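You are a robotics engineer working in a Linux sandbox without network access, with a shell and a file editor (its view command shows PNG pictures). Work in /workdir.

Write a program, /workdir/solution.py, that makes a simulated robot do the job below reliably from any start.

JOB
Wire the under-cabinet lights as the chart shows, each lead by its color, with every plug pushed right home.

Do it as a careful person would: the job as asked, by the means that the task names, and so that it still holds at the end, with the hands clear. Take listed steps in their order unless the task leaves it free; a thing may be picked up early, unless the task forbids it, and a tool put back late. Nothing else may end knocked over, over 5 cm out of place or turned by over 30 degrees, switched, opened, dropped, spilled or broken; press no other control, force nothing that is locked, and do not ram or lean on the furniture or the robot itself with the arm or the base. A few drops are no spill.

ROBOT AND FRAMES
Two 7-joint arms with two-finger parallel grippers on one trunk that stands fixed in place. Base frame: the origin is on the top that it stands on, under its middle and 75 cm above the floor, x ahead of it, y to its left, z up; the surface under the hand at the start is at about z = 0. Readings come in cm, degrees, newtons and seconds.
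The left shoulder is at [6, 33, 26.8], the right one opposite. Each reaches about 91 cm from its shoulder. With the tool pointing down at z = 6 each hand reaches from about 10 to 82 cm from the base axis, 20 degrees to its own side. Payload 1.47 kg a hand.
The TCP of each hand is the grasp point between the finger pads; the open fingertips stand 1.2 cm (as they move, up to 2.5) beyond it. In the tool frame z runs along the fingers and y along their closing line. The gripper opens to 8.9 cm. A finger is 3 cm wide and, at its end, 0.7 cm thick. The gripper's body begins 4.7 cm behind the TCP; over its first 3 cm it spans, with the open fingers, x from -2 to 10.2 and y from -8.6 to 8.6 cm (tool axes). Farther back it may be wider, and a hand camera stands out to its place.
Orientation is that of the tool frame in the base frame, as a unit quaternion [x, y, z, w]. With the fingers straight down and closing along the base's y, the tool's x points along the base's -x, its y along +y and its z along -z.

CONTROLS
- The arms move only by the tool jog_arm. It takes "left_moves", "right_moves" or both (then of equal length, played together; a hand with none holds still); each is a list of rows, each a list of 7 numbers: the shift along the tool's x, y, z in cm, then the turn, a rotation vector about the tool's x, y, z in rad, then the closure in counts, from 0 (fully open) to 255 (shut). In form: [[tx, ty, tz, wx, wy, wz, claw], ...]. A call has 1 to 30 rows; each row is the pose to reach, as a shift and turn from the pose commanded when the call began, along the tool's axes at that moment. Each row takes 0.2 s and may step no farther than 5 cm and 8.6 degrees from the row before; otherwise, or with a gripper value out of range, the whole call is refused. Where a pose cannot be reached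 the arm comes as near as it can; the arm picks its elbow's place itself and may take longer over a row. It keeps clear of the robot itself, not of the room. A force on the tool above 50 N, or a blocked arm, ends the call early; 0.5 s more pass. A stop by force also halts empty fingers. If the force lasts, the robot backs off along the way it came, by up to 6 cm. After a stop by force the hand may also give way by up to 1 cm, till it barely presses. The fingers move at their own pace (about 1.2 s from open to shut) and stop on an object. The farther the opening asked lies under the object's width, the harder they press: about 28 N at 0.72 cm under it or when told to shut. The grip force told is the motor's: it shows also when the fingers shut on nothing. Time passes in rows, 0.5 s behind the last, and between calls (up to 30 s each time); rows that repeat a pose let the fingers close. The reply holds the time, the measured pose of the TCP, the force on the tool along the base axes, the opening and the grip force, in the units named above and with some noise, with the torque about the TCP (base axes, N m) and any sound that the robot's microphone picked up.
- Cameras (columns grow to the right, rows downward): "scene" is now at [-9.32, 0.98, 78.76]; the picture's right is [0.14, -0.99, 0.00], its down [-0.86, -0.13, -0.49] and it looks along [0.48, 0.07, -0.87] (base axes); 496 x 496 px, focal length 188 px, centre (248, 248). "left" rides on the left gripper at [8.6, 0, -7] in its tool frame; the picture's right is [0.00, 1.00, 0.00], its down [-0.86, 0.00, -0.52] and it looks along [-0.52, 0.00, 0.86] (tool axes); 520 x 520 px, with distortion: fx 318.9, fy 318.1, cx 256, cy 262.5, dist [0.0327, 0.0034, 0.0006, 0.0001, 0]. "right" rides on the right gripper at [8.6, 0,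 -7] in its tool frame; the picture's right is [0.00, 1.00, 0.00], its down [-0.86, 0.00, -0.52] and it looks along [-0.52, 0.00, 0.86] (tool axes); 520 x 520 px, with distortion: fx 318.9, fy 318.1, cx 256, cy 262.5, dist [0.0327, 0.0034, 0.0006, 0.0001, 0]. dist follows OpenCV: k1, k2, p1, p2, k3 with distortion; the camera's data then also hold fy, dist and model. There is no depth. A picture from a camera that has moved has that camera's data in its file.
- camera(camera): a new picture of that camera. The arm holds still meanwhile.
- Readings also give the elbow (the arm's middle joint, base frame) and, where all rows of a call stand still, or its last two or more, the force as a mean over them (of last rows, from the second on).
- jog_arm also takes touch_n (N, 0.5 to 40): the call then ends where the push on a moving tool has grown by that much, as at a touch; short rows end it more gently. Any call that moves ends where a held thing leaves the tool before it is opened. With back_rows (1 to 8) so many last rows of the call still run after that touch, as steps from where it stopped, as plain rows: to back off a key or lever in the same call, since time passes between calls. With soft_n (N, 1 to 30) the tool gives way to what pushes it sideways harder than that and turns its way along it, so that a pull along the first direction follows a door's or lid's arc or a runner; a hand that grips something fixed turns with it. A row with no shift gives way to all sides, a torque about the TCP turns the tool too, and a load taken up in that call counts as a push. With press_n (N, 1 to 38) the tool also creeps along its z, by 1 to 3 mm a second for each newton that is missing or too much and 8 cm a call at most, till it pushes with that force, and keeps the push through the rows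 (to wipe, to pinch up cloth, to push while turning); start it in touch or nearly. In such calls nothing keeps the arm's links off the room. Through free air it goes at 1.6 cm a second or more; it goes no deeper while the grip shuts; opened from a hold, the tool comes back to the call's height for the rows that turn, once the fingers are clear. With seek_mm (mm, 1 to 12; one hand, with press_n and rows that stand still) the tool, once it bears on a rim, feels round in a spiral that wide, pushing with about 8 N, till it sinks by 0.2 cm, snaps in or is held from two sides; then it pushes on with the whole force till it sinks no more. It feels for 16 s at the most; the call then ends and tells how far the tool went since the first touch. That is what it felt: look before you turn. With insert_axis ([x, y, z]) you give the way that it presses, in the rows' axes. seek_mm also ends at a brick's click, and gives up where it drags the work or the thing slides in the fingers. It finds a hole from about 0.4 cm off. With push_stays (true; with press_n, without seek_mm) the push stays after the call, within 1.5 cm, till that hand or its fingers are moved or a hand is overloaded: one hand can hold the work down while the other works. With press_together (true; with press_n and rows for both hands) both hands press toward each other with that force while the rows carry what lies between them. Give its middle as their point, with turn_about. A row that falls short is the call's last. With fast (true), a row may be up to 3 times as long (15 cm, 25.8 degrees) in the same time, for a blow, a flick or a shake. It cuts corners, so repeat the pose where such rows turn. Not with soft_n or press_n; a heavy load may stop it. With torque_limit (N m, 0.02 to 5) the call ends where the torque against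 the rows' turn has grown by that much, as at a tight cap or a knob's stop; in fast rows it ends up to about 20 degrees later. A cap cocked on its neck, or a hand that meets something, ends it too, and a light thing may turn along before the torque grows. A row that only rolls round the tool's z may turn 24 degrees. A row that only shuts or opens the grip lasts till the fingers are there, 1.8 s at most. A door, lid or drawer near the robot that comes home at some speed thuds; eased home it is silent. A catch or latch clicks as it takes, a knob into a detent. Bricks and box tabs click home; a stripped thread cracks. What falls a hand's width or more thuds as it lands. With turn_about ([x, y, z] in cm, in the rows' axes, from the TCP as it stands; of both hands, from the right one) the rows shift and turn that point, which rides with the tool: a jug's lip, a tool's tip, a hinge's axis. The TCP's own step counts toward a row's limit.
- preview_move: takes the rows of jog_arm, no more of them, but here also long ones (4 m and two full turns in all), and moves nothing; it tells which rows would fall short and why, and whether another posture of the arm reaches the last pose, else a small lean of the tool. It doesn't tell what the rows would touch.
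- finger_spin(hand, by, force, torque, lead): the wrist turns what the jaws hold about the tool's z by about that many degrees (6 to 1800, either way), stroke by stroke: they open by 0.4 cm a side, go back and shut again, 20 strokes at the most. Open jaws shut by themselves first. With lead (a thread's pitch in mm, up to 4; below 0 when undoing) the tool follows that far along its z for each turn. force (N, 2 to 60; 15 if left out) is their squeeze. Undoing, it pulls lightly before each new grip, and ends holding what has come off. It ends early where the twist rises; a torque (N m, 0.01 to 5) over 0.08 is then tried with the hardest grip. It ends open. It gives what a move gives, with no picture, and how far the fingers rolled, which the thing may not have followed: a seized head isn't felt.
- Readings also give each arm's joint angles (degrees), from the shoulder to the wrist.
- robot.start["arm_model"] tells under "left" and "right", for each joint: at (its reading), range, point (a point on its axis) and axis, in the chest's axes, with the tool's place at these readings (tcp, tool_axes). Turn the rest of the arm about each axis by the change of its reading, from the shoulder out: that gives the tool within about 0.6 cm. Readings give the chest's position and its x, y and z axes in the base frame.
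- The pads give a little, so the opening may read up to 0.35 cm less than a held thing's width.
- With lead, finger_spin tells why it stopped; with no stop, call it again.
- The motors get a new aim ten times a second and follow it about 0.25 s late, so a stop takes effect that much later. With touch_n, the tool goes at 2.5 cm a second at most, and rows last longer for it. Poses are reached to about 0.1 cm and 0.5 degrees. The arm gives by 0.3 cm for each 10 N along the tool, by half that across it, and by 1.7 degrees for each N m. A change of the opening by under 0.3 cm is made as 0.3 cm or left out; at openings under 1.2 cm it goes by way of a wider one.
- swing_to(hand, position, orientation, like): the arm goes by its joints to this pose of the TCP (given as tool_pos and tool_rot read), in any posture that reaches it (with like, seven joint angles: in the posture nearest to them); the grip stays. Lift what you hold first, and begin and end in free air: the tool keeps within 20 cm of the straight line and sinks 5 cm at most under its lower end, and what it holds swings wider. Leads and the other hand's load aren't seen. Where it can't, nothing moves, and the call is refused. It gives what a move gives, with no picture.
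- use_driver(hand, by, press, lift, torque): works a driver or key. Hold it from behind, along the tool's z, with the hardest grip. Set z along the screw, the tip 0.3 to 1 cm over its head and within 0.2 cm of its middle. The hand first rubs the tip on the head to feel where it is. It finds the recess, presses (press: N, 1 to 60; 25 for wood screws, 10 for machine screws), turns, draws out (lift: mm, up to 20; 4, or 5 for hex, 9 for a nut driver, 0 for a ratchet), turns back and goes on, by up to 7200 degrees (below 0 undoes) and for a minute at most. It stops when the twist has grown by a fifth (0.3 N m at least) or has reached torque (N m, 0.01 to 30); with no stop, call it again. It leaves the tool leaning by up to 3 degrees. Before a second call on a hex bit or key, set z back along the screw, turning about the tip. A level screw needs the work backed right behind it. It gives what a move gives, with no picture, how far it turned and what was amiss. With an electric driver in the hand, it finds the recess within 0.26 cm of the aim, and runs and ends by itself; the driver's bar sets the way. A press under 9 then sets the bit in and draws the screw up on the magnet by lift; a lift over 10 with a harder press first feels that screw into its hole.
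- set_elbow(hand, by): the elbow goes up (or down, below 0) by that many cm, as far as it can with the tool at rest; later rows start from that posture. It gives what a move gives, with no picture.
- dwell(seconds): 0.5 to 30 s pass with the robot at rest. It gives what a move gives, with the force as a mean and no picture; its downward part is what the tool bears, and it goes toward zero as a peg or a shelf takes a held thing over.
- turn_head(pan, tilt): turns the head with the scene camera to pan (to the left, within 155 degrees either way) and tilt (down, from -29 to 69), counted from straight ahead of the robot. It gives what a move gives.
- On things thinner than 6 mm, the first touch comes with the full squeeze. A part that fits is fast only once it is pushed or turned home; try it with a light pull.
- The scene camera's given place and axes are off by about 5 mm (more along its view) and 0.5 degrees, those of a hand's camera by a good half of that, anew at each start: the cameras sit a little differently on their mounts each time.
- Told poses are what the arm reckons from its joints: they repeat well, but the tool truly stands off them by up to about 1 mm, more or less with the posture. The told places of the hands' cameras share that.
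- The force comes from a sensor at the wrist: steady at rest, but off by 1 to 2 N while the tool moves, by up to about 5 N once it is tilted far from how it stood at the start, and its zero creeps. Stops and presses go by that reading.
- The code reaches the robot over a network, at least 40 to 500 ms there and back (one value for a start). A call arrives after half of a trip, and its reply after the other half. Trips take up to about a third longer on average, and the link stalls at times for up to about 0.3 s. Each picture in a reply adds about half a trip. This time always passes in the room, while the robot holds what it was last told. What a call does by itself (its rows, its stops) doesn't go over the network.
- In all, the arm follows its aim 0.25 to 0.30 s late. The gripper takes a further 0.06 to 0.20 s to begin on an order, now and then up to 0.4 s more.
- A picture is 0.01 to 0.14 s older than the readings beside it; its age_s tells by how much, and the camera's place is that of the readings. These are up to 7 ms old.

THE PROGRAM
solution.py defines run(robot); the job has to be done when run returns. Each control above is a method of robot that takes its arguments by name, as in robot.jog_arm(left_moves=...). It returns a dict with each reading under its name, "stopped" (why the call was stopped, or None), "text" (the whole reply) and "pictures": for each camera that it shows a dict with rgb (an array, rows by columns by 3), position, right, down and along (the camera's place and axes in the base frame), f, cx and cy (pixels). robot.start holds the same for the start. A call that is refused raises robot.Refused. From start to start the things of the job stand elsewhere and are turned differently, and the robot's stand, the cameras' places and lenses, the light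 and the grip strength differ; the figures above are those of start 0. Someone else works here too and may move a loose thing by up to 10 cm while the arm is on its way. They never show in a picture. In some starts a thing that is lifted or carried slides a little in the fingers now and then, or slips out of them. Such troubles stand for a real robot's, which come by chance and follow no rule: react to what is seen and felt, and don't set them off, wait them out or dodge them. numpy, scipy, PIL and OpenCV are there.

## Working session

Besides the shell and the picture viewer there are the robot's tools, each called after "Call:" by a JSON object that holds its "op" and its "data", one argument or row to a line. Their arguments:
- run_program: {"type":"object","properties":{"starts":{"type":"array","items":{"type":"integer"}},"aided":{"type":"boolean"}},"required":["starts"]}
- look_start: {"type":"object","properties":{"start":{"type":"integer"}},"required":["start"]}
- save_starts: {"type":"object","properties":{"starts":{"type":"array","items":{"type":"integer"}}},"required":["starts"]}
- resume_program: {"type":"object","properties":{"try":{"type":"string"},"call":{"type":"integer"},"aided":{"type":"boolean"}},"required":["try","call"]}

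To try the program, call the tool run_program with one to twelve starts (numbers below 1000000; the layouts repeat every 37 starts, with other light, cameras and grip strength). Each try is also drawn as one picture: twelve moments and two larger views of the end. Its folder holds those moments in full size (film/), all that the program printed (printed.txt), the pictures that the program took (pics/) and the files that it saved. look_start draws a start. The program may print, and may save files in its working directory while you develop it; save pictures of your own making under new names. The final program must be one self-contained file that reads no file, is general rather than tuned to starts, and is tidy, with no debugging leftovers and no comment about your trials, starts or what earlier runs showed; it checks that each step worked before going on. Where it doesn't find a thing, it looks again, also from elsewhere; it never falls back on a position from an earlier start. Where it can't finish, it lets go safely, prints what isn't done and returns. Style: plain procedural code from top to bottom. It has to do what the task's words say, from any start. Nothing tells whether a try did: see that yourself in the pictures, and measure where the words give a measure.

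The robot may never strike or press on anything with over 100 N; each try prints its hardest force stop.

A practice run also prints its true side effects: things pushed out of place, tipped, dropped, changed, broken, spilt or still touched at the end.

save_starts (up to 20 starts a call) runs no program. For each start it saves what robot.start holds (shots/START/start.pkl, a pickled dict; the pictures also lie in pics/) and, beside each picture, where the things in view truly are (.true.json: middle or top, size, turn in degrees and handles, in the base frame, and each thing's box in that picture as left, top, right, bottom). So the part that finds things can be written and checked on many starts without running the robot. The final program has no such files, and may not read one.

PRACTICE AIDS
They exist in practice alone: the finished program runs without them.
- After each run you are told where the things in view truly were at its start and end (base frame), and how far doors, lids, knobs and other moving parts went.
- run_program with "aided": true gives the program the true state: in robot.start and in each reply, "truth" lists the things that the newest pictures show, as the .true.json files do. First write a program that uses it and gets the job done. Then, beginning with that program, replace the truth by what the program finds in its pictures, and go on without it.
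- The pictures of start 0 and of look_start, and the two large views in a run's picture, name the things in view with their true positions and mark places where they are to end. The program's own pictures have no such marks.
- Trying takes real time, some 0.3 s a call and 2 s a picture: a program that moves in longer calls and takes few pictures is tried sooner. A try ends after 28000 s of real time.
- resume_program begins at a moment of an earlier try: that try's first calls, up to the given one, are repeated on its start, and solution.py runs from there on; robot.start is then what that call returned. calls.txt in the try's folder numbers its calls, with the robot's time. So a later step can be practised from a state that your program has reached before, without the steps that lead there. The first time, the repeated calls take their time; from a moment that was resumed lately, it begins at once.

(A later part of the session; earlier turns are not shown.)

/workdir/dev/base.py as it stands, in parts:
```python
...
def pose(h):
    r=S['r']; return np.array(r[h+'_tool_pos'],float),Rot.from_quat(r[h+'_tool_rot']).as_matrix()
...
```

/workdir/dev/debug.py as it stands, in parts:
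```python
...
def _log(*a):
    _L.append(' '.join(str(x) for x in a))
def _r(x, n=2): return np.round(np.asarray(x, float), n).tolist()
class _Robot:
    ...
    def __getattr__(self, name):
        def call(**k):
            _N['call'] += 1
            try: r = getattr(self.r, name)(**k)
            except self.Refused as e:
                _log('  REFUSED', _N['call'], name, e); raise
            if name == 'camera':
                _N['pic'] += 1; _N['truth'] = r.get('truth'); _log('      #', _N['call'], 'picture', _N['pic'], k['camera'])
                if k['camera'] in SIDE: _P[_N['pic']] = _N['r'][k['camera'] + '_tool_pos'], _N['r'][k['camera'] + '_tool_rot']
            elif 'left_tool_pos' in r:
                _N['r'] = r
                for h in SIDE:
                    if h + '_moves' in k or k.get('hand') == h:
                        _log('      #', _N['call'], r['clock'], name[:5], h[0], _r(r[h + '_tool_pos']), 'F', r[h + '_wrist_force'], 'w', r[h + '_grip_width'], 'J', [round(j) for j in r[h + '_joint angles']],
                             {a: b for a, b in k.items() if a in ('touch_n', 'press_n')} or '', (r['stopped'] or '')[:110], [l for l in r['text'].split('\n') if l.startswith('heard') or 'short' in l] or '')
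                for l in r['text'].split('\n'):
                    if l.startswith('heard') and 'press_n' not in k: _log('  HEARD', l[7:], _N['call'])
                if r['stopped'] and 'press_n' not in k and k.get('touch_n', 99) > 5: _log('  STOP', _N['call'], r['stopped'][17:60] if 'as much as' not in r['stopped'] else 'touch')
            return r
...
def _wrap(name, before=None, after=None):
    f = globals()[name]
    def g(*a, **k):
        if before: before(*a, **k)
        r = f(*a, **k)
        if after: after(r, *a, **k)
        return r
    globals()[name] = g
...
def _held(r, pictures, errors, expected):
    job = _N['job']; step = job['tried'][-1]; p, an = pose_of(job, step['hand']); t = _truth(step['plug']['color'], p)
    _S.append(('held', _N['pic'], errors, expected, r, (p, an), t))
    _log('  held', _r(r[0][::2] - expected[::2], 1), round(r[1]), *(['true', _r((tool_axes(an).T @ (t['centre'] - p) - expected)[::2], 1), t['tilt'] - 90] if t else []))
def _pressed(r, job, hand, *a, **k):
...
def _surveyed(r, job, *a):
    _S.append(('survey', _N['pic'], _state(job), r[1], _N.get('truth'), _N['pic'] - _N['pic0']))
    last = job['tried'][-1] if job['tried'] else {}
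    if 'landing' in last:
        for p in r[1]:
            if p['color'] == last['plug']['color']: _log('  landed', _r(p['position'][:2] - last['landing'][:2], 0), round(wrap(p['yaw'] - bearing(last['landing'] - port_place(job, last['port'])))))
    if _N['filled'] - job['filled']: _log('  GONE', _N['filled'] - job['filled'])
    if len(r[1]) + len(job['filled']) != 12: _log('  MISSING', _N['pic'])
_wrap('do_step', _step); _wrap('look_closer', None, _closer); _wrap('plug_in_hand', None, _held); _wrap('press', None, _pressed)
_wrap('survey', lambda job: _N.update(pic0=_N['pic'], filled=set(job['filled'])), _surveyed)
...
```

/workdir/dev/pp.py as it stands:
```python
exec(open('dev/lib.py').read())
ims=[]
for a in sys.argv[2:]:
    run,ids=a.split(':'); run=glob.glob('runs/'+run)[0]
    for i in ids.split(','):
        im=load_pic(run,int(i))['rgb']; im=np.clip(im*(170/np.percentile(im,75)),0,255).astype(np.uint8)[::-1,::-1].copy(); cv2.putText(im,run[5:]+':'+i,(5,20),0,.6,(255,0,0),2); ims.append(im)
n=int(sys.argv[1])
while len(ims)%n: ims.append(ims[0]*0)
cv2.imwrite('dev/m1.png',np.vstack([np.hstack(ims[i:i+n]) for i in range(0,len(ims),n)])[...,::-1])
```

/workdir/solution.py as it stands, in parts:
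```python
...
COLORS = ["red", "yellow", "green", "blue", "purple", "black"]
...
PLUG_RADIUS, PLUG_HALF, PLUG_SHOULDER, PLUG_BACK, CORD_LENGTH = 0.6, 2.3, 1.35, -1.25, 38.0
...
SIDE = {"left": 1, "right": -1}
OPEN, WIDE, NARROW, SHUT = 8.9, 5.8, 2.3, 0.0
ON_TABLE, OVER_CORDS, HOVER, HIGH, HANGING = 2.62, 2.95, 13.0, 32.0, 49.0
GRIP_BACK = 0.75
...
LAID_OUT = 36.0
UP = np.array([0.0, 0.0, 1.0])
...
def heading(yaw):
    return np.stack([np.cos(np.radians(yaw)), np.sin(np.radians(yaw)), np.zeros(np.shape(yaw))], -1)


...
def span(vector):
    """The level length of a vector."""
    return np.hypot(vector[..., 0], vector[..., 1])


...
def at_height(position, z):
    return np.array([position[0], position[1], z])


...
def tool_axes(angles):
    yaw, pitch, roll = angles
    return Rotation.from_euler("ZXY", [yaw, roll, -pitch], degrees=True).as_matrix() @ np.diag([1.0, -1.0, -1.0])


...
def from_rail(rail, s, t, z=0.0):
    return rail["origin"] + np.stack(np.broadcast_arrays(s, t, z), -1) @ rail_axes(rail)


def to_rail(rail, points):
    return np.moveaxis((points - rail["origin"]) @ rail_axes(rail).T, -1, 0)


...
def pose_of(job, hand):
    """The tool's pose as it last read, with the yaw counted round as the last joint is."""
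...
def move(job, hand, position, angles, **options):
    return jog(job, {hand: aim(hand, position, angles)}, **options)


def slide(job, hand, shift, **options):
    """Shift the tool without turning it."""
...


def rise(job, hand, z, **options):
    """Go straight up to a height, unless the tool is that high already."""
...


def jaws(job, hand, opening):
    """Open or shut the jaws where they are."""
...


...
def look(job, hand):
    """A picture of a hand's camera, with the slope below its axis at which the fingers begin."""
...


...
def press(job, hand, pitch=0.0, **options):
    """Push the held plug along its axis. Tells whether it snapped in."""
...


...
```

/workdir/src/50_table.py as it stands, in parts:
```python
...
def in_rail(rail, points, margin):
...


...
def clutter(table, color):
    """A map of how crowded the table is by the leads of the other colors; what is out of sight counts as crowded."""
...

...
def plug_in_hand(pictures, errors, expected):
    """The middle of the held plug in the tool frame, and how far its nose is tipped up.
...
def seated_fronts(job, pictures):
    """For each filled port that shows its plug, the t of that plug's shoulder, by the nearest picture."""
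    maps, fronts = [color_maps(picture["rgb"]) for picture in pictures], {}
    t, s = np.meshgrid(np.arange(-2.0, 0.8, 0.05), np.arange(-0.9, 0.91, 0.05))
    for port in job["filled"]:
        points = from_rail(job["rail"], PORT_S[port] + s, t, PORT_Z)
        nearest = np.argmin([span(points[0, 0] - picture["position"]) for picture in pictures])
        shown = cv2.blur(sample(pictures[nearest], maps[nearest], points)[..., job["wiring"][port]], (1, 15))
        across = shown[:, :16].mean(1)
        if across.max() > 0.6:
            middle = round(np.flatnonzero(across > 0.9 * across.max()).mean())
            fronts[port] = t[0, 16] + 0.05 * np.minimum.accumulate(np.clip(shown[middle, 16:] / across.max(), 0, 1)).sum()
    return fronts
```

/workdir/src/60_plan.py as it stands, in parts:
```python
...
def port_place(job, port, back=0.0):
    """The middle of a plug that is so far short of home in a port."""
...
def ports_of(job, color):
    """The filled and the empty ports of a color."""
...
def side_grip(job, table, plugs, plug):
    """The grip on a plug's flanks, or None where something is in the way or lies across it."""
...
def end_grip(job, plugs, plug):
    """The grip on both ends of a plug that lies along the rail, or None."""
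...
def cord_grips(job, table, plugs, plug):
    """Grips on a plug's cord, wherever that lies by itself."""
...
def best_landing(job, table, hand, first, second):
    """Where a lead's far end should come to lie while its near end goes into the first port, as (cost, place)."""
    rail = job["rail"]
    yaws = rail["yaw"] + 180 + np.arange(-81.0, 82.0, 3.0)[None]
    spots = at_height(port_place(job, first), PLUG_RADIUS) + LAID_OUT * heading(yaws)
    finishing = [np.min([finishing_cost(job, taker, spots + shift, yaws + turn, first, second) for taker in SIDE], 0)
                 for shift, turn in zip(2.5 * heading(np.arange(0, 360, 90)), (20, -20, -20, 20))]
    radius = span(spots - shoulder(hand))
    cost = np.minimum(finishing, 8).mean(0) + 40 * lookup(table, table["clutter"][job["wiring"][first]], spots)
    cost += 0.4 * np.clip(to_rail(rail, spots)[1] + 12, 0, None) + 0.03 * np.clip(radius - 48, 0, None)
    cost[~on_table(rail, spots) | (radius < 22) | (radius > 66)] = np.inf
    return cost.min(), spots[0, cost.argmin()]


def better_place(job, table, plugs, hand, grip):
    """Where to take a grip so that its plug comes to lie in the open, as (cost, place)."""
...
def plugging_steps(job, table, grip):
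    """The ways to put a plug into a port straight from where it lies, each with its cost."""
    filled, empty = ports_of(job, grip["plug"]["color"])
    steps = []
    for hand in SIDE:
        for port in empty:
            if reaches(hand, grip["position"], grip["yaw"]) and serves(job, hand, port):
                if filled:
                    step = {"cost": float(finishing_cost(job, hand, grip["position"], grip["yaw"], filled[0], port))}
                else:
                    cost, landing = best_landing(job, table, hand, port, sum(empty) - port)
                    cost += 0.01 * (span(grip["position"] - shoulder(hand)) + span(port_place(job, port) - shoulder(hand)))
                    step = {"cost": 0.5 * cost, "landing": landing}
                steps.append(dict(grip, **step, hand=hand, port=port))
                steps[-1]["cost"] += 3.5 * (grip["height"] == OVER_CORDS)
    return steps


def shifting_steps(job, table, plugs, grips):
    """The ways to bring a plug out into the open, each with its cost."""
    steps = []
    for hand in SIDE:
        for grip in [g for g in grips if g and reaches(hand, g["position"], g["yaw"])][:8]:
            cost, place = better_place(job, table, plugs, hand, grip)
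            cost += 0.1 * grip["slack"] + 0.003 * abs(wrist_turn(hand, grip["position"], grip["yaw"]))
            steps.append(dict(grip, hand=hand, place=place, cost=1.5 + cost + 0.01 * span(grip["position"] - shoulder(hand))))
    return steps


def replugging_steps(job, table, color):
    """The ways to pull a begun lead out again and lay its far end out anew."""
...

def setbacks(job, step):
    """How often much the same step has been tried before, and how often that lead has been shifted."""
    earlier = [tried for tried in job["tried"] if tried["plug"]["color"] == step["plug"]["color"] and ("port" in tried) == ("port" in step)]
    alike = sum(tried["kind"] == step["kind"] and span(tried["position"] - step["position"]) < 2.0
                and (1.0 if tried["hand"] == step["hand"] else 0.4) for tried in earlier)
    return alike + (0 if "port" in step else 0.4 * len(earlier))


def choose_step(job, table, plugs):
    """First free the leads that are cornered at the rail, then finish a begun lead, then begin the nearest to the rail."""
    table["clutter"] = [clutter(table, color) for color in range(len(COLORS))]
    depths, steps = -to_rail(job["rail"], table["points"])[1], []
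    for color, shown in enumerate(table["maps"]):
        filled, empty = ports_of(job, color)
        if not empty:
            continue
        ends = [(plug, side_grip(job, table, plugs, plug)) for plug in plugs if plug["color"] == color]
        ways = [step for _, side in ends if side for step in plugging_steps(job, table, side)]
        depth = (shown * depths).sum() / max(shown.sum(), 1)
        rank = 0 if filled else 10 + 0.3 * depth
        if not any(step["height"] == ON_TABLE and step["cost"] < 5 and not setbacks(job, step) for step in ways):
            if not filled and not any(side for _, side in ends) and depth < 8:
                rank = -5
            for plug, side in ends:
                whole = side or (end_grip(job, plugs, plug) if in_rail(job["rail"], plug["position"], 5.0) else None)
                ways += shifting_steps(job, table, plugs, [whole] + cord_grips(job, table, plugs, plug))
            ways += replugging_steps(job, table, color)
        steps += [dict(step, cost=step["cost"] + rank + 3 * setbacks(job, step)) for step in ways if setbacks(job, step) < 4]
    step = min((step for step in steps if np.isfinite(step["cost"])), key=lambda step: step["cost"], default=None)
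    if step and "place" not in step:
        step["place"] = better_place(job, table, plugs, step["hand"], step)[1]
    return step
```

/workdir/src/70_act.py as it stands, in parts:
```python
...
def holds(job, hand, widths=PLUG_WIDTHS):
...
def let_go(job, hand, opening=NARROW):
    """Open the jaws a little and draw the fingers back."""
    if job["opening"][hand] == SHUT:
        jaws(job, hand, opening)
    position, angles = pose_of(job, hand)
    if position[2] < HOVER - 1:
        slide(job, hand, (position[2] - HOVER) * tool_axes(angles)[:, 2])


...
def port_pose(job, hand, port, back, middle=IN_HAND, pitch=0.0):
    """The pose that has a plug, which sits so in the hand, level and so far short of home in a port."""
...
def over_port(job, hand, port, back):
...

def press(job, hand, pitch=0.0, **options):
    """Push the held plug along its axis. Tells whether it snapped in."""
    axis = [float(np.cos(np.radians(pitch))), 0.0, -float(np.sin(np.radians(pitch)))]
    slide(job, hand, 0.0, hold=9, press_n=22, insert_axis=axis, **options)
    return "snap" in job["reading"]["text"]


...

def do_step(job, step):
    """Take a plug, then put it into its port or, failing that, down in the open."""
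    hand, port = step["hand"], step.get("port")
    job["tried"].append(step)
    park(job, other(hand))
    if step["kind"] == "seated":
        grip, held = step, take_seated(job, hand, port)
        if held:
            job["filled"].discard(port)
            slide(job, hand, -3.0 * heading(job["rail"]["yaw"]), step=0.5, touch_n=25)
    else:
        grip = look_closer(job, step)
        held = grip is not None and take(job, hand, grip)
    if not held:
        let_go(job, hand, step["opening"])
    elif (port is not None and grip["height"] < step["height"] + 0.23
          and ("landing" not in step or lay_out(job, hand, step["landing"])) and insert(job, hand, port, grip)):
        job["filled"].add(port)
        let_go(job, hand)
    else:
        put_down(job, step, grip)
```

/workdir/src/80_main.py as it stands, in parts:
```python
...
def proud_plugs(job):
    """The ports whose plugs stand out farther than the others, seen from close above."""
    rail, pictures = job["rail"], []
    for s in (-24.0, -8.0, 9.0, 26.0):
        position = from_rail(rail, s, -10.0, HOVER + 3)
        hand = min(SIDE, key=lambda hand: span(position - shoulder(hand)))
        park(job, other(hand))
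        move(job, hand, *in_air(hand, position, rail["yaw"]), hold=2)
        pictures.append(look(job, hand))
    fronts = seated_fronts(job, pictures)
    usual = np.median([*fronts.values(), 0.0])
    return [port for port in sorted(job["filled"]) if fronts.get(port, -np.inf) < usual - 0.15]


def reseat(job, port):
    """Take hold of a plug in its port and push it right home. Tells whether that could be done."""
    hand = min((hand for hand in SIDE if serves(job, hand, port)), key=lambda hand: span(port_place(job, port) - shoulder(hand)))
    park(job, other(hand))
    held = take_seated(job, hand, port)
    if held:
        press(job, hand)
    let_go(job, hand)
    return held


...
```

View /workdir/dev/m1.png

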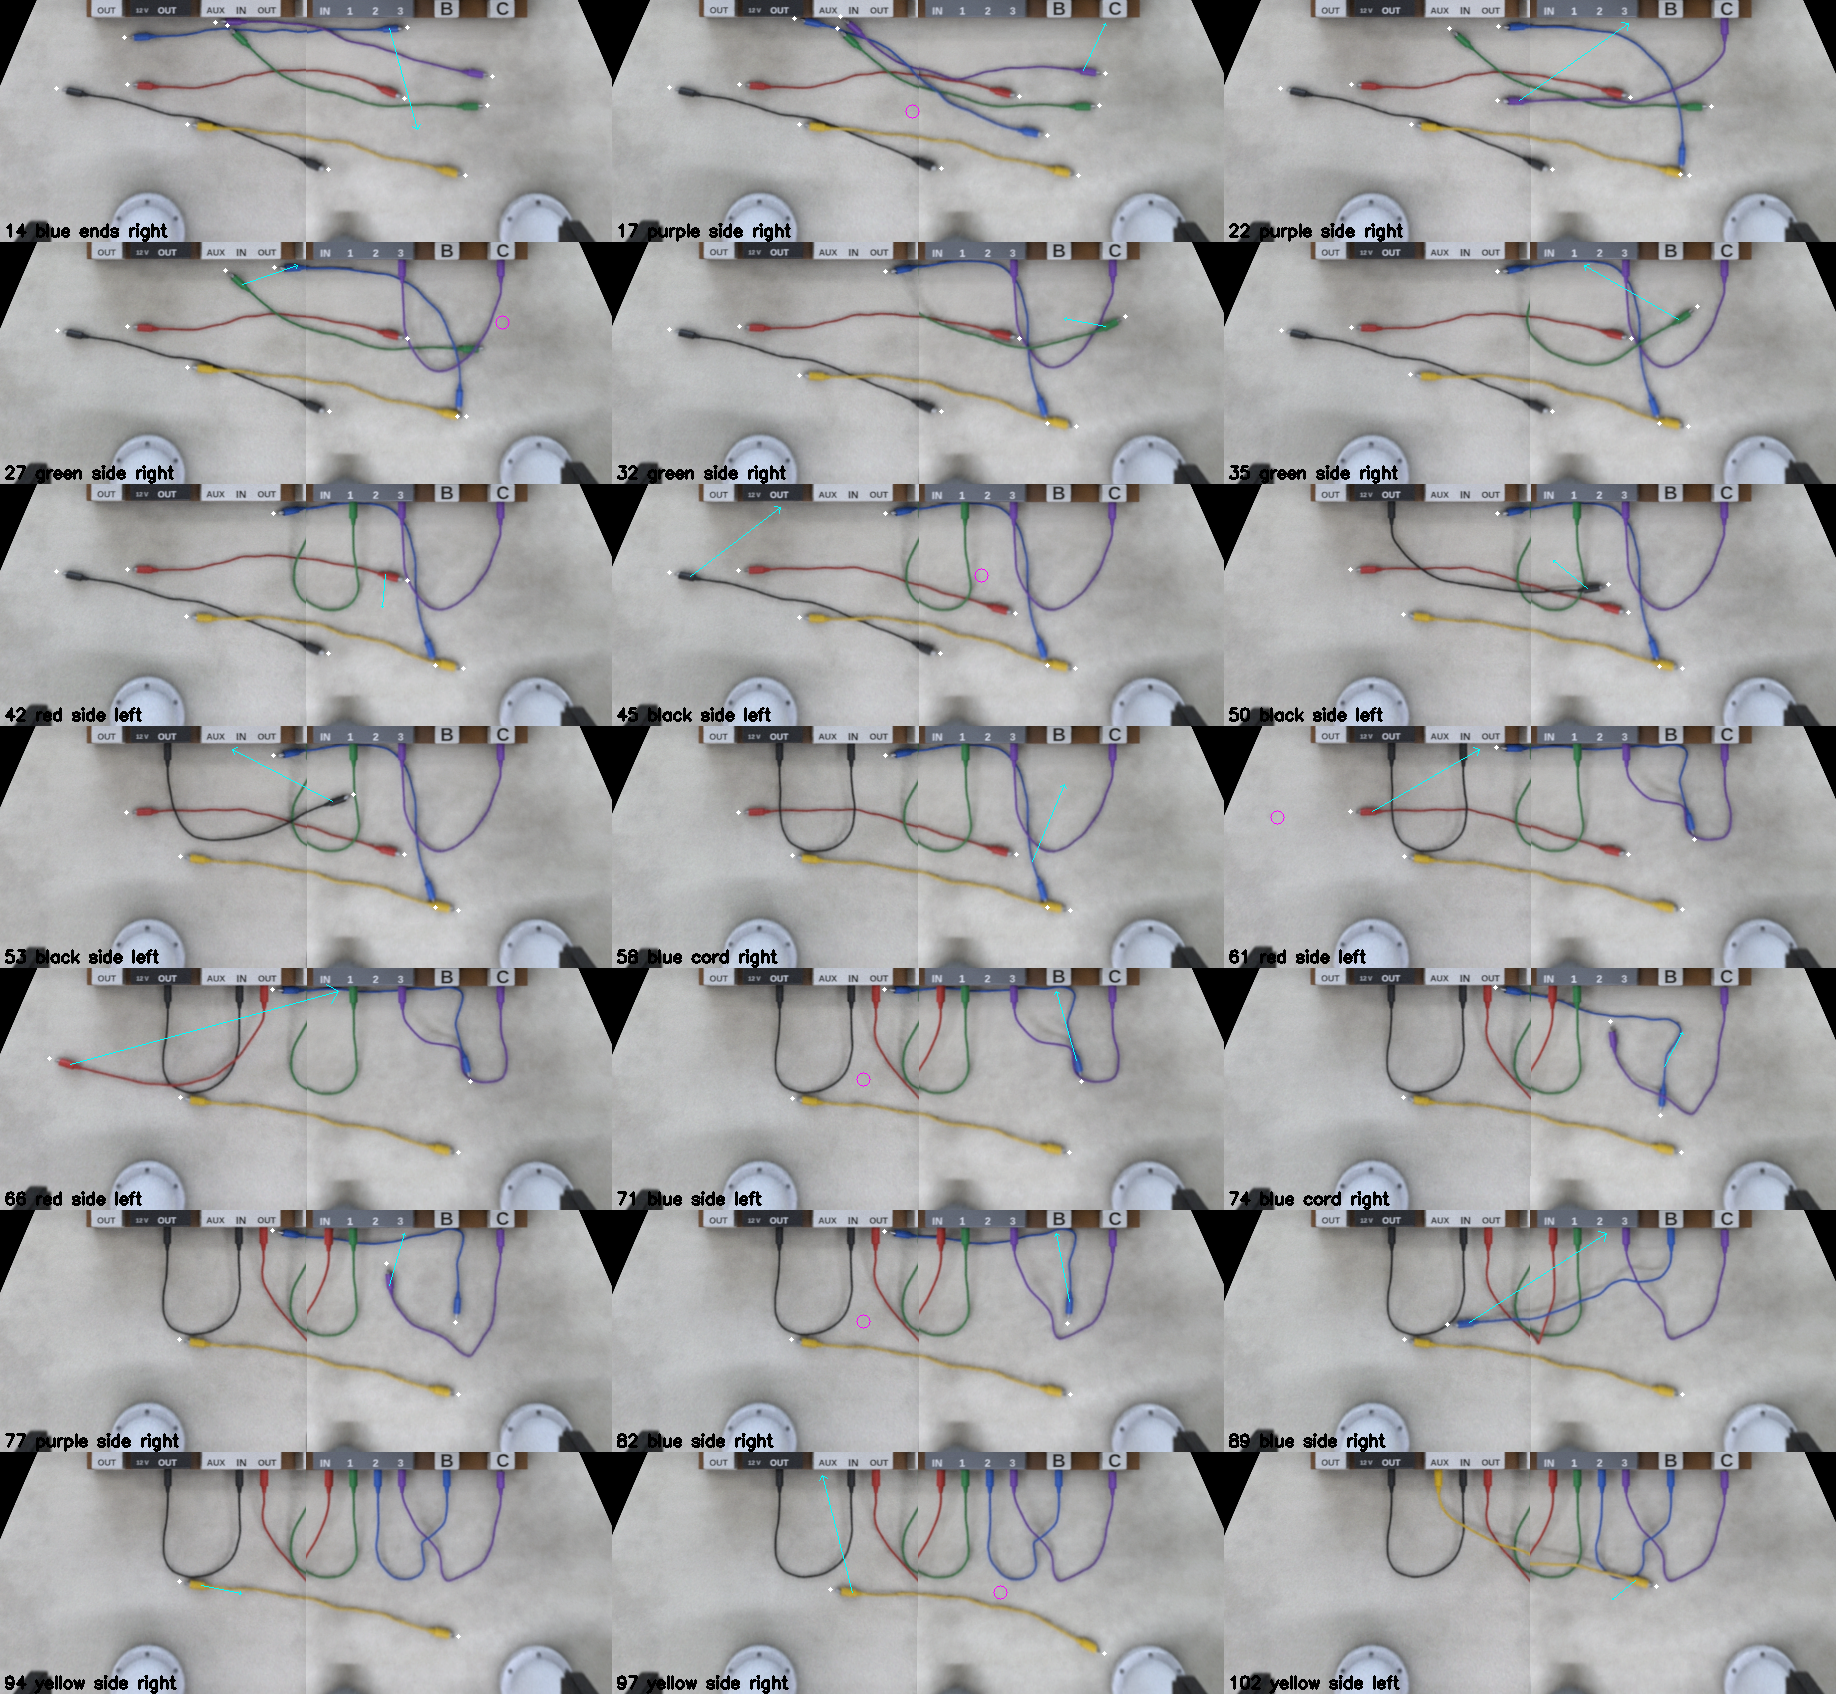

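```bash
cd /workdir; cat > dev/c.sh <<'E'
#!/bin/bash
# calls from..to of a run
awk -v a=$2 -v b=$3 '$1=="#" && $2>=a && $2<=b' runs/$1/log.txt | sed 's/^ *# //; s/jog_a //; s/, /,/g; s/stopped in row/row/; s/([a-z]* hand): //; s/the force on the tool changed by as much as was asked/TOUCH/; s/; the commanded pose[^[]*/ /' | if [ -z "$4" ]; then sed 's/J \[[^]]*\] //'; else cat; fi | cut -c1-210
E
chmod +x dev/c.sh; dev/c.sh 012_start0 142 156; echo; dev/c.sh 012_start0 304 315; echo; dev/c.sh 012_start0 368 381; echo; dev/c.sh 012_start0 516 535; grep RAIL runs/012_start0/log.txt
```

```text
142 358.9 r [37.51,-3.01,12.98] F [0.2,0.3,-0.2] w 1.24 {'touch_n': 7}  
143 picture 37 right
144 362.5 r [37.58,-3.18,6.21] F [0.3,0.2,0.1] w 1.24 {'touch_n': 6}  
145 picture 38 right
146 363.8 r [38.63,-3.02,6.21] F [0.0,-0.1,-0.4] w 1.24   
147 365.5 r [39.46,-3.12,6.19] F [-0.6,0.3,-0.2] w 1.24 {'touch_n': 5} row 5 TOUCH 
148 382.8 r [40.19,-3.17,6.2] F [-3.1,0.7,-2.8] w 1.24 {'press_n': 22}  
149 384.7 r [37.55,-3.09,6.33] F [-0.2,0.1,-0.2] w 1.24   
150 388.0 r [37.57,-3.14,13.05] F [-0.1,-0.1,-0.5] w 1.24 {'touch_n': 8}  
151 picture 39 right
152 391.6 r [37.52,-3.04,6.17] F [0.1,0.0,-0.6] w 1.24 {'touch_n': 6}  
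153 picture 40 right
154 393.1 r [38.75,-3.09,6.21] F [0.0,0.3,-0.6] w 1.24   
155 395.0 r [39.71,-3.11,6.19] F [-1.5,-0.2,0.4] w 1.24 {'touch_n': 5} row 5 TOUCH 
156 398.8 r [40.56,-3.1,6.25] F [-1.8,-0.2,0.2] w 1.24 {'press_n': 22} row 10 it sank and bears again,or is held from two sides ['heard: snap']

304 774.6 l [29.99,-20.75,9.04] F [0.0,0.8,0.2] w 2.4   
305 777.1 l [30.07,-20.71,4.5] F [0.0,0.4,-0.1] w 2.4 {'touch_n': 6}  
306 778.9 l [30.06,-20.68,2.98] F [0.1,0.6,-0.3] w 2.4 {'touch_n': 3.5}  
307 781.0 l [30.09,-20.78,3.2] F [-0.3,0.7,2.9] w 1.16   
308 784.4 l [30.04,-20.82,9.83] F [-0.1,0.6,-0.3] w 1.16 {'touch_n': 6}  
309 787.3 l [30.31,-20.55,14.27] F [0.1,0.7,-0.4] w 1.16 {'touch_n': 6} row 2 TOUCH 
310 791.0 l [24.73,-15.8,12.81] F [5.3,1.7,-2.7] w 1.16 {'touch_n': 8}  
311 795.5 l [24.39,-15.88,3.45] F [0.0,0.1,0.1] w 1.16 {'touch_n': 4}  
312 797.0 l [24.4,-15.87,3.44] F [0.1,0.2,0.4] w 2.44   
313 798.3 l [24.62,-15.68,12.99] F [4.0,1.9,-2.3] w 2.4   
314 799.9 l [24.37,-15.87,26.08] F [-0.1,0.5,-0.4] w 2.44   ['heard: pop,thud']
315 805.8 l [33.62,28.01,32.22] F [0.1,0.5,0.1] w 8.88   
315 805.8 r [33.45,-15.95,32.0] F [0.5,0.0,0.2] w 8.88   

368 picture 84 right
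369 949.7 r [37.56,-17.53,6.22] F [0.6,0.2,0.3] w 1.24 {'touch_n': 6}  
370 picture 85 right
371 951.1 r [38.66,-17.45,6.28] F [0.1,0.2,0.3] w 1.24   
372 953.0 r [39.61,-17.52,6.24] F [-1.5,0.2,1.2] w 1.24 {'touch_n': 5} row 5 TOUCH 
373 970.2 r [40.12,-17.44,6.26] F [-4.2,1.4,-4.3] w 1.2 {'press_n': 22}  
374 972.2 r [37.56,-17.39,6.53] F [0.6,0.2,0.2] w 1.2   
375 975.6 r [37.56,-17.46,13.01] F [0.2,0.0,0.1] w 1.2 {'touch_n': 8}  
376 picture 86 right
377 979.1 r [37.56,-17.46,6.28] F [0.2,-0.2,0.0] w 1.2 {'touch_n': 6}  
378 picture 87 right
379 980.5 r [38.82,-17.46,6.15] F [0.5,0.0,0.3] w 1.2   
380 982.3 r [39.63,-17.53,6.23] F [-0.2,0.7,-0.4] w 1.2 {'touch_n': 5} row 5 TOUCH 
381 994.1 r [40.64,-17.56,6.36] F [-0.6,0.2,-0.3] w 1.2 {'press_n': 22} row 10 it sank and bears again,or is held from two sides ['heard: snap']

516 1303.0 r [32.39,-19.87,32.03] F [0.4,0.1,-0.4] w 8.88   
517 1306.0 r [32.92,-59.87,32.05] F [0.9,0.0,-0.7] w 8.88   
518 1308.9 l [40.21,29.48,12.84] F [0.5,1.1,-0.4] w 2.4   
519 1309.8 l [40.2,29.43,13.13] F [0.3,1.1,-0.8] w 2.4   
520 1313.2 l [40.11,29.41,6.18] F [0.8,1.3,-0.8] w 2.4 {'touch_n': 5}  
521 1314.9 l [40.12,29.44,6.19] F [0.8,2.7,-0.7] w 1.24   
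522 1317.6 l [40.28,29.49,6.03] F [-20.9,2.2,8.3] w 1.24 {'press_n': 22}  
523 1319.7 l [40.27,29.49,6.03] F [0.5,1.1,-0.2] w 2.4   
524 1320.9 l [41.35,29.46,13.26] F [0.6,1.1,-0.6] w 2.4   
525 1322.6 l [41.35,29.54,31.9] F [0.7,1.2,-0.3] w 2.4   
526 1325.8 l [32.81,59.72,31.99] F [0.8,1.1,-0.3] w 2.4   
527 1328.9 r [40.17,-25.77,12.93] F [0.3,-0.1,-0.5] w 2.36   
528 1329.8 r [40.09,-25.78,13.04] F [0.2,-0.2,-0.5] w 2.36   
529 1333.2 r [40.23,-25.86,6.31] F [0.2,-0.1,-0.3] w 2.36 {'touch_n': 5}  
530 1335.1 r [40.22,-25.86,6.31] F [0.4,0.1,-0.2] w 1.24   
531 1337.7 r [40.7,-25.83,6.15] F [-21.8,0.1,10.4] w 1.24 {'press_n': 22}  
532 1339.8 r [40.68,-25.83,6.16] F [0.2,0.2,-0.3] w 2.4   
533 1341.1 r [41.71,-25.84,13.2] F [0.0,-0.3,-0.5] w 2.4   
534 1342.5 r [41.63,-25.88,25.98] F [0.7,0.0,-0.5] w 2.4   
535 1346.2 l [33.57,28.13,32.0] F [0.5,1.4,-0.6] w 8.88   
535 1346.2 r [33.49,-15.81,32.09] F [0.6,-0.1,-0.6] w 8.88   
RAIL [42.45, 6.08, 0.0] -0.04 {'left': [-0.141, 0.014, 0.374, 0.001, 0.003, 0.001, 0.007, 0.034, -0.028], 'right': [0.163, 0.028, 0.333, 0.001, -0.003, 0.002, -0.008, -0.035, -0.029]} {'left': 26, 'right': 24}
```

```bash
cd /workdir; dev/c.sh 012_start0 520 525 j; python3 dev/pp.py 3 012_start0:114,115,117; sed -n '522p;523p' runs/012_start0/calls.txt
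```

```text
520 1313.2 l [40.11,29.41,6.18] F [0.8,1.3,-0.8] w 2.4 J [8,-5,-2,155,-1,30,6] {'touch_n': 5}  
521 1314.9 l [40.12,29.44,6.19] F [0.8,2.7,-0.7] w 1.24 J [8,-5,-2,155,-1,30,6]   
522 1317.6 l [40.28,29.49,6.03] F [-20.9,2.2,8.3] w 1.24 J [8,-4,-2,153,-1,32,6] {'press_n': 22}  
523 1319.7 l [40.27,29.49,6.03] F [0.5,1.1,-0.2] w 2.4 J [8,-4,-2,153,-1,32,6]   
524 1320.9 l [41.35,29.46,13.26] F [0.6,1.1,-0.6] w 2.4 J [8,-14,-2,149,-1,45,6]   
525 1322.6 l [41.35,29.54,31.9] F [0.7,1.2,-0.3] w 2.4 J [8,-24,-2,126,-1,78,6]   
522 1317.6 s jog_arm
523 1319.7 s jog_arm
```

View /workdir/dev/m1.png

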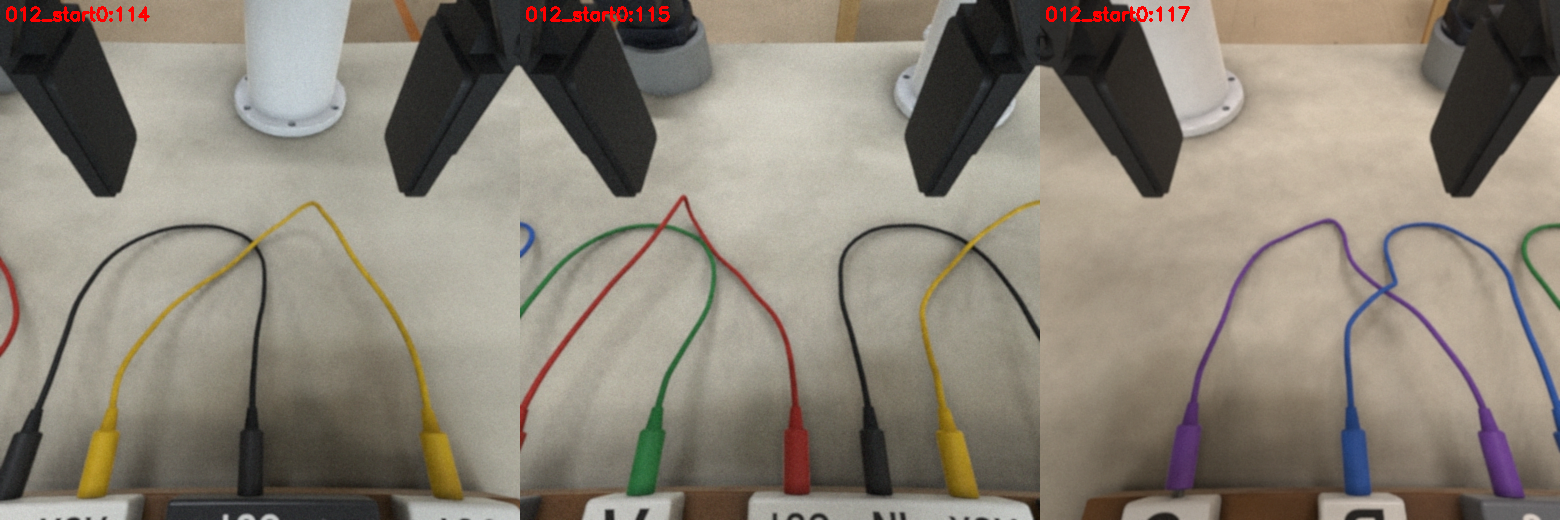

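```bash
cd /workdir; dev/c.sh 012_start0 62 68; cat src/*.py > solution.py; cat >> solution.py <<'E'

def run(robot):
    job = {"robot": robot, "reading": robot.start, "opening": {"left": OPEN, "right": SHUT}, "errors": {hand: np.zeros(9) for hand in SIDE}}
    h = "right"
    def show(n):
        r = job["reading"]; print(n, r["clock"], r[h+"_tool_pos"], pose_of(job,h)[1].round(1), r[h+"_wrist_force"], r[h+"_grip_width"], r["stopped"], [l for l in r["text"].split("\n") if not l.startswith(("left","right","chest","head","clock"))])
    show("start")
    press(job, h); show("press")
    slide(job, h, 0.0, hold=2); show("still")
    slide(job, h, 0.0, hold=2); show("still")
    jaws(job, h, NARROW); show("open")
    slide(job, h, 0.5*UP); show("up .5")
    slide(job, h, 3*UP); show("up 3")
    p, a = pose_of(job, h)
    move(job, h, [40.3, robot.start[h+"_tool_pos"][1], 9.7], (0,0,0)); show("over")
    move(job, h, [40.3, robot.start[h+"_tool_pos"][1], 6.25], (0,0,0), step=.6, touch_n=5); show("down")
    jaws(job, h, SHUT); show("shut")
    slide(job, h, np.array([-0.35,0,0]), step=0.1); show("pull")
    slide(job, h, np.array([1.8,0,0]), step=0.1, touch_n=20); show("touch push")
    jaws(job, h, NARROW); show("open")
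    slide(job, h, 0.5*UP); show("up .5")
    slide(job, h, 3*UP); show("up 3")
E
```

```text
62 158.1 r [37.59,-25.8,6.24] F [0.2,-0.5,0.4] w 1.24 {'touch_n': 6}  
63 picture 20 right
64 159.2 r [38.6,-25.72,6.21] F [0.1,-0.3,0.0] w 1.24   
65 161.2 r [39.56,-25.8,6.19] F [-1.4,-0.4,0.7] w 1.24 {'touch_n': 5} row 5 TOUCH 
66 165.2 r [40.46,-25.81,6.21] F [-1.5,-0.1,0.3] w 1.24 {'press_n': 22} row 10 it sank and bears again,or is held from two sides ['heard: snap']
67 166.9 r [40.45,-25.82,6.21] F [0.4,-0.1,-0.1] w 2.4   
68 168.0 r [40.85,-25.76,13.0] F [0.1,0.0,-0.5] w 2.4   
```

Call:
{"op": "resume_program", "data": {
  "try": "012_start0",
  "call": 66,
  "aided": true
}}

```text
start 0: the program ran to its end; ended at 188 s after 14 calls; force stops 0; side effects: none; picture: runs/013_start0/film.png
truly, at the start (base frame, cm): black lead middle [24.6, 24.9, 0.2]; black plug middle [29.8, 45.3, 0.6], turned -12.0 degrees; yellow lead middle [20.8, 2.5, 0.3]; red lead middle [32.0, 12.5, 0.2]; red plug middle [30.8, 33.4, 0.6], turned -4.0 degrees; red plug middle [29.9, -7.9, 0.6], turned 158.0 degrees; green lead middle [30.0, -1.1, 0.3]; green plug middle [39.0, 17.3, 0.6], turned -43.0 degrees; green plug middle [27.4, -21.7, 0.6], turned 180.0 degrees; blue lead middle [40.2, 12.9, 0.2]; blue plug middle [39.2, 33.9, 0.6], turned 3.0 degrees; blue plug middle [40.6, -8.2, 0.6], turned -178.0 degrees; purple lead middle [38.3, -2.2, 0.3]; purple plug middle [41.8, 18.4, 0.6], turned -1.0 degrees; purple plug middle [33.0, -22.5, 0.6], turned 170.0 degrees; wiring chart middle [64.0, 4.5, 13.3], turned -89.0 degrees
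truly, at the end (base frame, cm): black lead middle [24.6, 24.9, 0.2]; black plug middle [29.8, 45.3, 0.6], turned -12.0 degrees; yellow lead middle [20.8, 2.5, 0.3]; yellow plug middle [16.3, -18.1, 0.6], turned 168.0 degrees; red lead middle [31.7, 12.5, 0.2]; red plug middle [30.8, 33.4, 0.6], turned -4.0 degrees; red plug middle [29.8, -8.2, 0.6], turned 166.0 degrees; green lead middle [29.9, -1.1, 0.3]; green plug middle [38.6, 17.5, 0.6], turned -41.0 degrees; green plug middle [27.4, -21.7, 0.6], turned 180.0 degrees; blue lead middle [35.2, -10.1, 0.6]; blue plug middle [40.9, 8.4, 0.6], turned -177.0 degrees; purple lead middle [30.5, -11.8, 1.0]; purple plug middle [28.3, 8.5, 0.6], turned 0.0 degrees; purple plug middle [41.1, -25.8, 4.2], turned -90.0 degrees; wiring chart middle [64.0, 4.5, 13.3], turned -89.0 degrees
start 165.2 [40.47, -25.82, 6.21] [ 0.1 -3.2 -0.7] [-1.5, -0.1, 0.3] 1.24 stopped in row 10 (right hand): it sank and bears again, or is held from two sides; the commanded pose is now the measured one ['the right tool went since the first touch: [0.83, 0.0, 0.03]', 'heard: snap', 'stopped in row 10 (right hand): it sank and bears again, or is held from two sides; the commanded pose is now the measured one']
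press 167.9 [40.56, -25.79, 6.08] [ 0.2 -4.7 -0.9] [-20.6, -0.6, 9.4] 1.24 None []
still 169.2 [40.56, -25.79, 6.08] [ 0.2 -4.7 -0.9] [-20.6, -0.6, 9.6] 1.24 None []
still 170.4 [40.56, -25.79, 6.08] [ 0.2 -4.7 -0.9] [-20.3, -0.6, 9.5] 1.24 None []
open 172.9 [40.55, -25.79, 6.08] [ 0.2 -4.8 -0.9] [0.3, -0.2, 0.0] 2.4 None []
up .5 173.8 [41.08, -25.8, 6.42] [ 0.  -4.  -0.7] [-8.8, -0.1, 0.6] 2.36 None []
up 3 174.8 [41.5, -25.84, 9.68] [ 0.1 -3.2 -0.6] [0.5, -0.2, 0.4] 2.4 None []
over 175.8 [40.3, -25.76, 9.64] [ 0.1  0.1 -0.2] [0.4, -0.1, 0.1] 2.4 None []
down 177.8 [40.27, -25.89, 6.25] [-0.5 -0.2  0.3] [0.7, -0.5, -0.1] 2.4 None []
shut 179.7 [40.26, -25.84, 6.27] [-0.3 -0.2  0.3] [-0.1, 2.1, 0.0] 1.24 None []
pull 181.2 [40.26, -25.84, 6.24] [-0.3  0.2  0.3] [6.8, 1.7, -0.2] 1.24 None []
touch push 184.4 [40.31, -25.83, 6.23] [-0.2 -0.8  0.3] [0.5, 0.4, 0.5] 1.24 stopped in row 13 (right hand): the force on the tool changed by as much as was asked; the commanded pose now lies on the row's line, as far along as the tool got ["stopped in row 13 (right hand): the force on the tool changed by as much as was asked; the commanded pose now lies on the row's line, as far along as the tool got"]
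open 186.1 [40.36, -25.84, 6.35] [-0.2 -0.2  0.3] [0.6, -0.1, 0.2] 2.4 None []
up .5 187.0 [40.32, -25.83, 6.88] [-0.2 -0.2  0.3] [0.3, -0.2, 0.2] 2.4 None []
up 3 187.9 [40.29, -25.84, 9.87] [-0.2 -0.2  0.3] [0.3, -0.2, -0.2] 2.4 None []
```

```bash
cd /workdir; python3 - <<'E'
def sub(p,a,b):
    s=open(p).read(); assert s.count(a)==1,(p,a,s.count(a)); open(p,'w').write(s.replace(a,b))
p='src/70_act.py'
sub(p,'''        slide(job, hand, (position[2] - HOVER) * tool_axes(angles)[:, 2])
''','''        slide(job, hand, (position[2] - HOVER) * tool_axes(angles * [1, 0, 1])[:, 2])
''')
s=open(p).read(); a=s.index('def press('); b=s.index('def do_step')
s=s[:a]+'''def shove(job, hand):
    """Push the held plug on into its port till it bottoms."""
    slide(job, hand, 2.8 * heading(job["rail"]["yaw"]), step=0.1, touch_n=22)


def push_home(job, hand, port, middle, pitch):
    """Set the plug's tip to the port, feel it into the hole and push. Tells whether it snapped in."""
    home = port_pose(job, hand, port, 0.0, middle, pitch)
    inward = heading(job["rail"]["yaw"])
    move(job, hand, home[0] - 1.7 * inward, home[1], step=1.0)
    move(job, hand, home[0] - 0.3 * inward, home[1], step=0.3, touch_n=5)
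    if holds(job, hand) and "snap" not in job["reading"]["text"]:
        slide(job, hand, 0.0, hold=9, press_n=22, seek_mm=5, insert_axis=(inward @ tool_axes(home[1])).tolist())
    if holds(job, hand) and "snap" not in job["reading"]["text"] and (home[0] - pose_of(job, hand)[0]) @ inward < 0.6:
        shove(job, hand)
    return "snap" in job["reading"]["text"]


def insert(job, hand, port, grip):
    """Carry the plug to its port, see how it sits in the fingers, and push it home. Tells whether it snapped in."""
    middle = np.array([GRIP_BACK, 0.0, grip["height"] - PLUG_RADIUS])
    for _ in range(2):
        if not (rise(job, hand, HOVER - 3, touch_n=6) and holds(job, hand)
                and move(job, hand, *over_port(job, hand, port, 2.8), touch_n=7) and holds(job, hand)):
            return False
        pictures = [look(job, hand)]
        if move(job, hand, *port_pose(job, hand, port, 2.8, middle), step=1.0, touch_n=6):
            pictures.append(look(job, hand))
            if push_home(job, hand, port, *plug_in_hand(pictures, job["errors"][hand], middle)):
                return True
            if not holds(job, hand):
                job["filled"].add(port)
                return False
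            slide(job, hand, -2.8 * heading(job["rail"]["yaw"]), step=0.5)
    return False


'''+s[b:]
s=s.replace('''grip["height"] < step["height"] + 0.23''','''grip["height"] < step["highest"]''')
open(p,'w').write(s)
p='src/80_main.py'
sub(p,"        press(job, hand)\n","        shove(job, hand)\n")
sub(p,'''if fronts.get(port, -np.inf) < usual - 0.15]''','''if abs(fronts.get(port, np.inf) - usual) > 0.13]''')
sub(p,"from_rail(rail, s, -10.0, HOVER + 3)","from_rail(rail, s, -9.3, HOVER + 3)")
p='src/50_table.py'
sub(p,"(1, 15))","(1, 19))"); sub(p,"across.max() > 0.6:","across.max() > 0.45:")
p='src/60_plan.py'
sub(p,'''    yaws = rail["yaw"] + 180 + np.arange(-81.0, 82.0, 3.0)[None]
    spots = at_height(port_place(job, first), PLUG_RADIUS) + LAID_OUT * heading(yaws)
''','''    fan = np.arange(-81.0, 82.0, 3.0)[None]
    spots = at_height(port_place(job, first), PLUG_RADIUS) + LAID_OUT * heading(rail["yaw"] + 180 + fan)
    yaws = rail["yaw"] + 180 + 1.4 * fan
''')
sub(p,'''steps[-1]["cost"] += 3.5 * (grip["height"] == OVER_CORDS)
    return steps''','''steps[-1]["cost"] += 2.0 * (grip["height"] == OVER_CORDS)
    return [step for step in steps if np.isfinite(step["cost"])]''')
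s=open(p).read(); a=s.index('def setbacks(')
s=s[:a]+'''def setbacks(job, step):
    """How often much the same step has been tried before, and how often that lead has been shifted in vain."""
    earlier = [tried for tried in job["tried"] if tried["plug"]["color"] == step["plug"]["color"] and ("port" in tried) == ("port" in step)]
    alike = sum(tried["kind"] == step["kind"] and span(tried["position"] - step["position"]) < 2.0
                and (1.0 if tried["hand"] == step["hand"] else 0.4) for tried in earlier)
    return alike + (0 if "port" in step else 0.4 * len(earlier))


def lead_steps(job, table, plugs, color):
    """The steps that would bring one lead on. Leads cornered at the rail come first, then begun ones, then the nearest to the rail."""
    ends = [(plug, side_grip(job, table, plugs, plug)) for plug in plugs if plug["color"] == color]
    steps = [step for _, side in ends if side for step in plugging_steps(job, table, side)]
    depth = np.average(-to_rail(job["rail"], table["points"])[1], weights=table["maps"][color] + 1e-6)
    rank = 0 if ports_of(job, color)[0] else -5 if depth < 8 and not steps else 10 + 0.5 * depth
    if job["tried"] and job["tried"][-1]["plug"]["color"] == color and rank > 0:
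        rank -= 3
    if all(setbacks(job, step) for step in steps):
        for plug, side in ends:
            whole = side or (end_grip(job, plugs, plug) if in_rail(job["rail"], plug["position"], 5.0) else None)
            steps += shifting_steps(job, table, plugs, [whole] + cord_grips(job, table, plugs, plug))
        steps += replugging_steps(job, table, color)
    return [dict(step, cost=step["cost"] + rank + 3 * setbacks(job, step)) for step in steps
            if np.isfinite(step["cost"]) and setbacks(job, step) < 4]


def choose_step(job, table, plugs):
    """The cheapest step, with the place for putting its plug down and the highest grip that will do for plugging."""
    table["clutter"] = [clutter(table, color) for color in range(len(COLORS))]
    steps = [step for color in range(len(COLORS)) if ports_of(job, color)[1] for step in lead_steps(job, table, plugs, color)]
    if not steps:
        return None
    step = min(steps, key=lambda step: step["cost"])
    stubborn = sum(tried["plug"]["color"] == step["plug"]["color"] for tried in job["tried"]) > 4
    return dict(step, place=better_place(job, table, plugs, step["hand"], step)[1],
                highest=(OVER_CORDS if stubborn else ON_TABLE) + 0.22)
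'''
s=s.replace('''            cost, place = better_place(job, table, plugs, hand, grip)
            cost += 0.1''','''            cost = better_place(job, table, plugs, hand, grip)[0]
            cost += 0.1''').replace("hand=hand, place=place, cost=1.5","hand=hand, cost=1.5")
open(p,'w').write(s)
p='dev/debug.py'
sub(p,"_wrap('press', None, _pressed)","_wrap('push_home', None, _pressed); _wrap('shove', lambda job, hand: _N.update(x=pose_of(job, hand)[0]), lambda r, job, hand: _log('  shove', _r((pose_of(job, hand)[0] - _N['x']) @ heading(job['rail']['yaw']))))\n_wrap('put_down', lambda job, step, grip: 'port' in step and _log('  down', _r(step['place'][:2], 0)))")
sub(p,"'press_n' not in k: _log('  HEARD'","'press_n' not in k and 'snap' not in l: _log('  HEARD'")
sub(p,"k.get('touch_n', 99) > 5:","k.get('touch_n', 99) not in (3.5, 4, 5, 22):")
sub(p,"""    _log('  held', _r(r[0][::2] - expected[::2], 1), round(r[1]), *(['true', _r((tool_axes(an).T @ (t['centre'] - p) - expected)[::2], 1), t['tilt'] - 90] if t else []))""",
"""    if abs(r[1]) > 3 or np.abs(r[0] - expected).max() > 0.25 or t and abs(t['tilt'] - 90) > 3:
        _log('  held', _r(r[0][::2] - expected[::2], 1), round(r[1]), *(['true', _r((tool_axes(an).T @ (t['centre'] - p) - expected)[::2], 1), t['tilt'] - 90] if t else []))""")
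sub(p,"if p['color'] == last['plug']['color']: _log","if p['color'] == last['plug']['color'] and last['port'] in job['filled']: _log")
E
cat src/*.py dev/debug.py > solution.py; python3 dev/t_plan.py 2>&1 | sed 's/array//g; s/  */ /g' | tail -4
```

```text
010_start8 0 0 0 12 1.0 0.2 ('purple', 'side', 'right', ([ 35., -45., 1.]), 9, ([26.482, 2.276, 0.6 ]), ([ 31., -43., 1.]), np.float64(13.7))
010_start8 8 4 4 7 0.9 0.2 ('blue', 'side', 'right', ([ 32., -29., 1.]), 8, None, ([ 32., -39., 1.]), 2.4)
010_start9 0 0 0 12 1.0 0.3 ('blue', 'ends', 'left', ([39., 45., 1.]), None, None, ([32., 45., 1.]), np.float64(-2.9))
010_start9 8 4 4 8 0.9 0.3 ('green', 'side', 'right', ([30., 31., 1.]), 5, None, ([32., 25., 1.]), 2.9)
```

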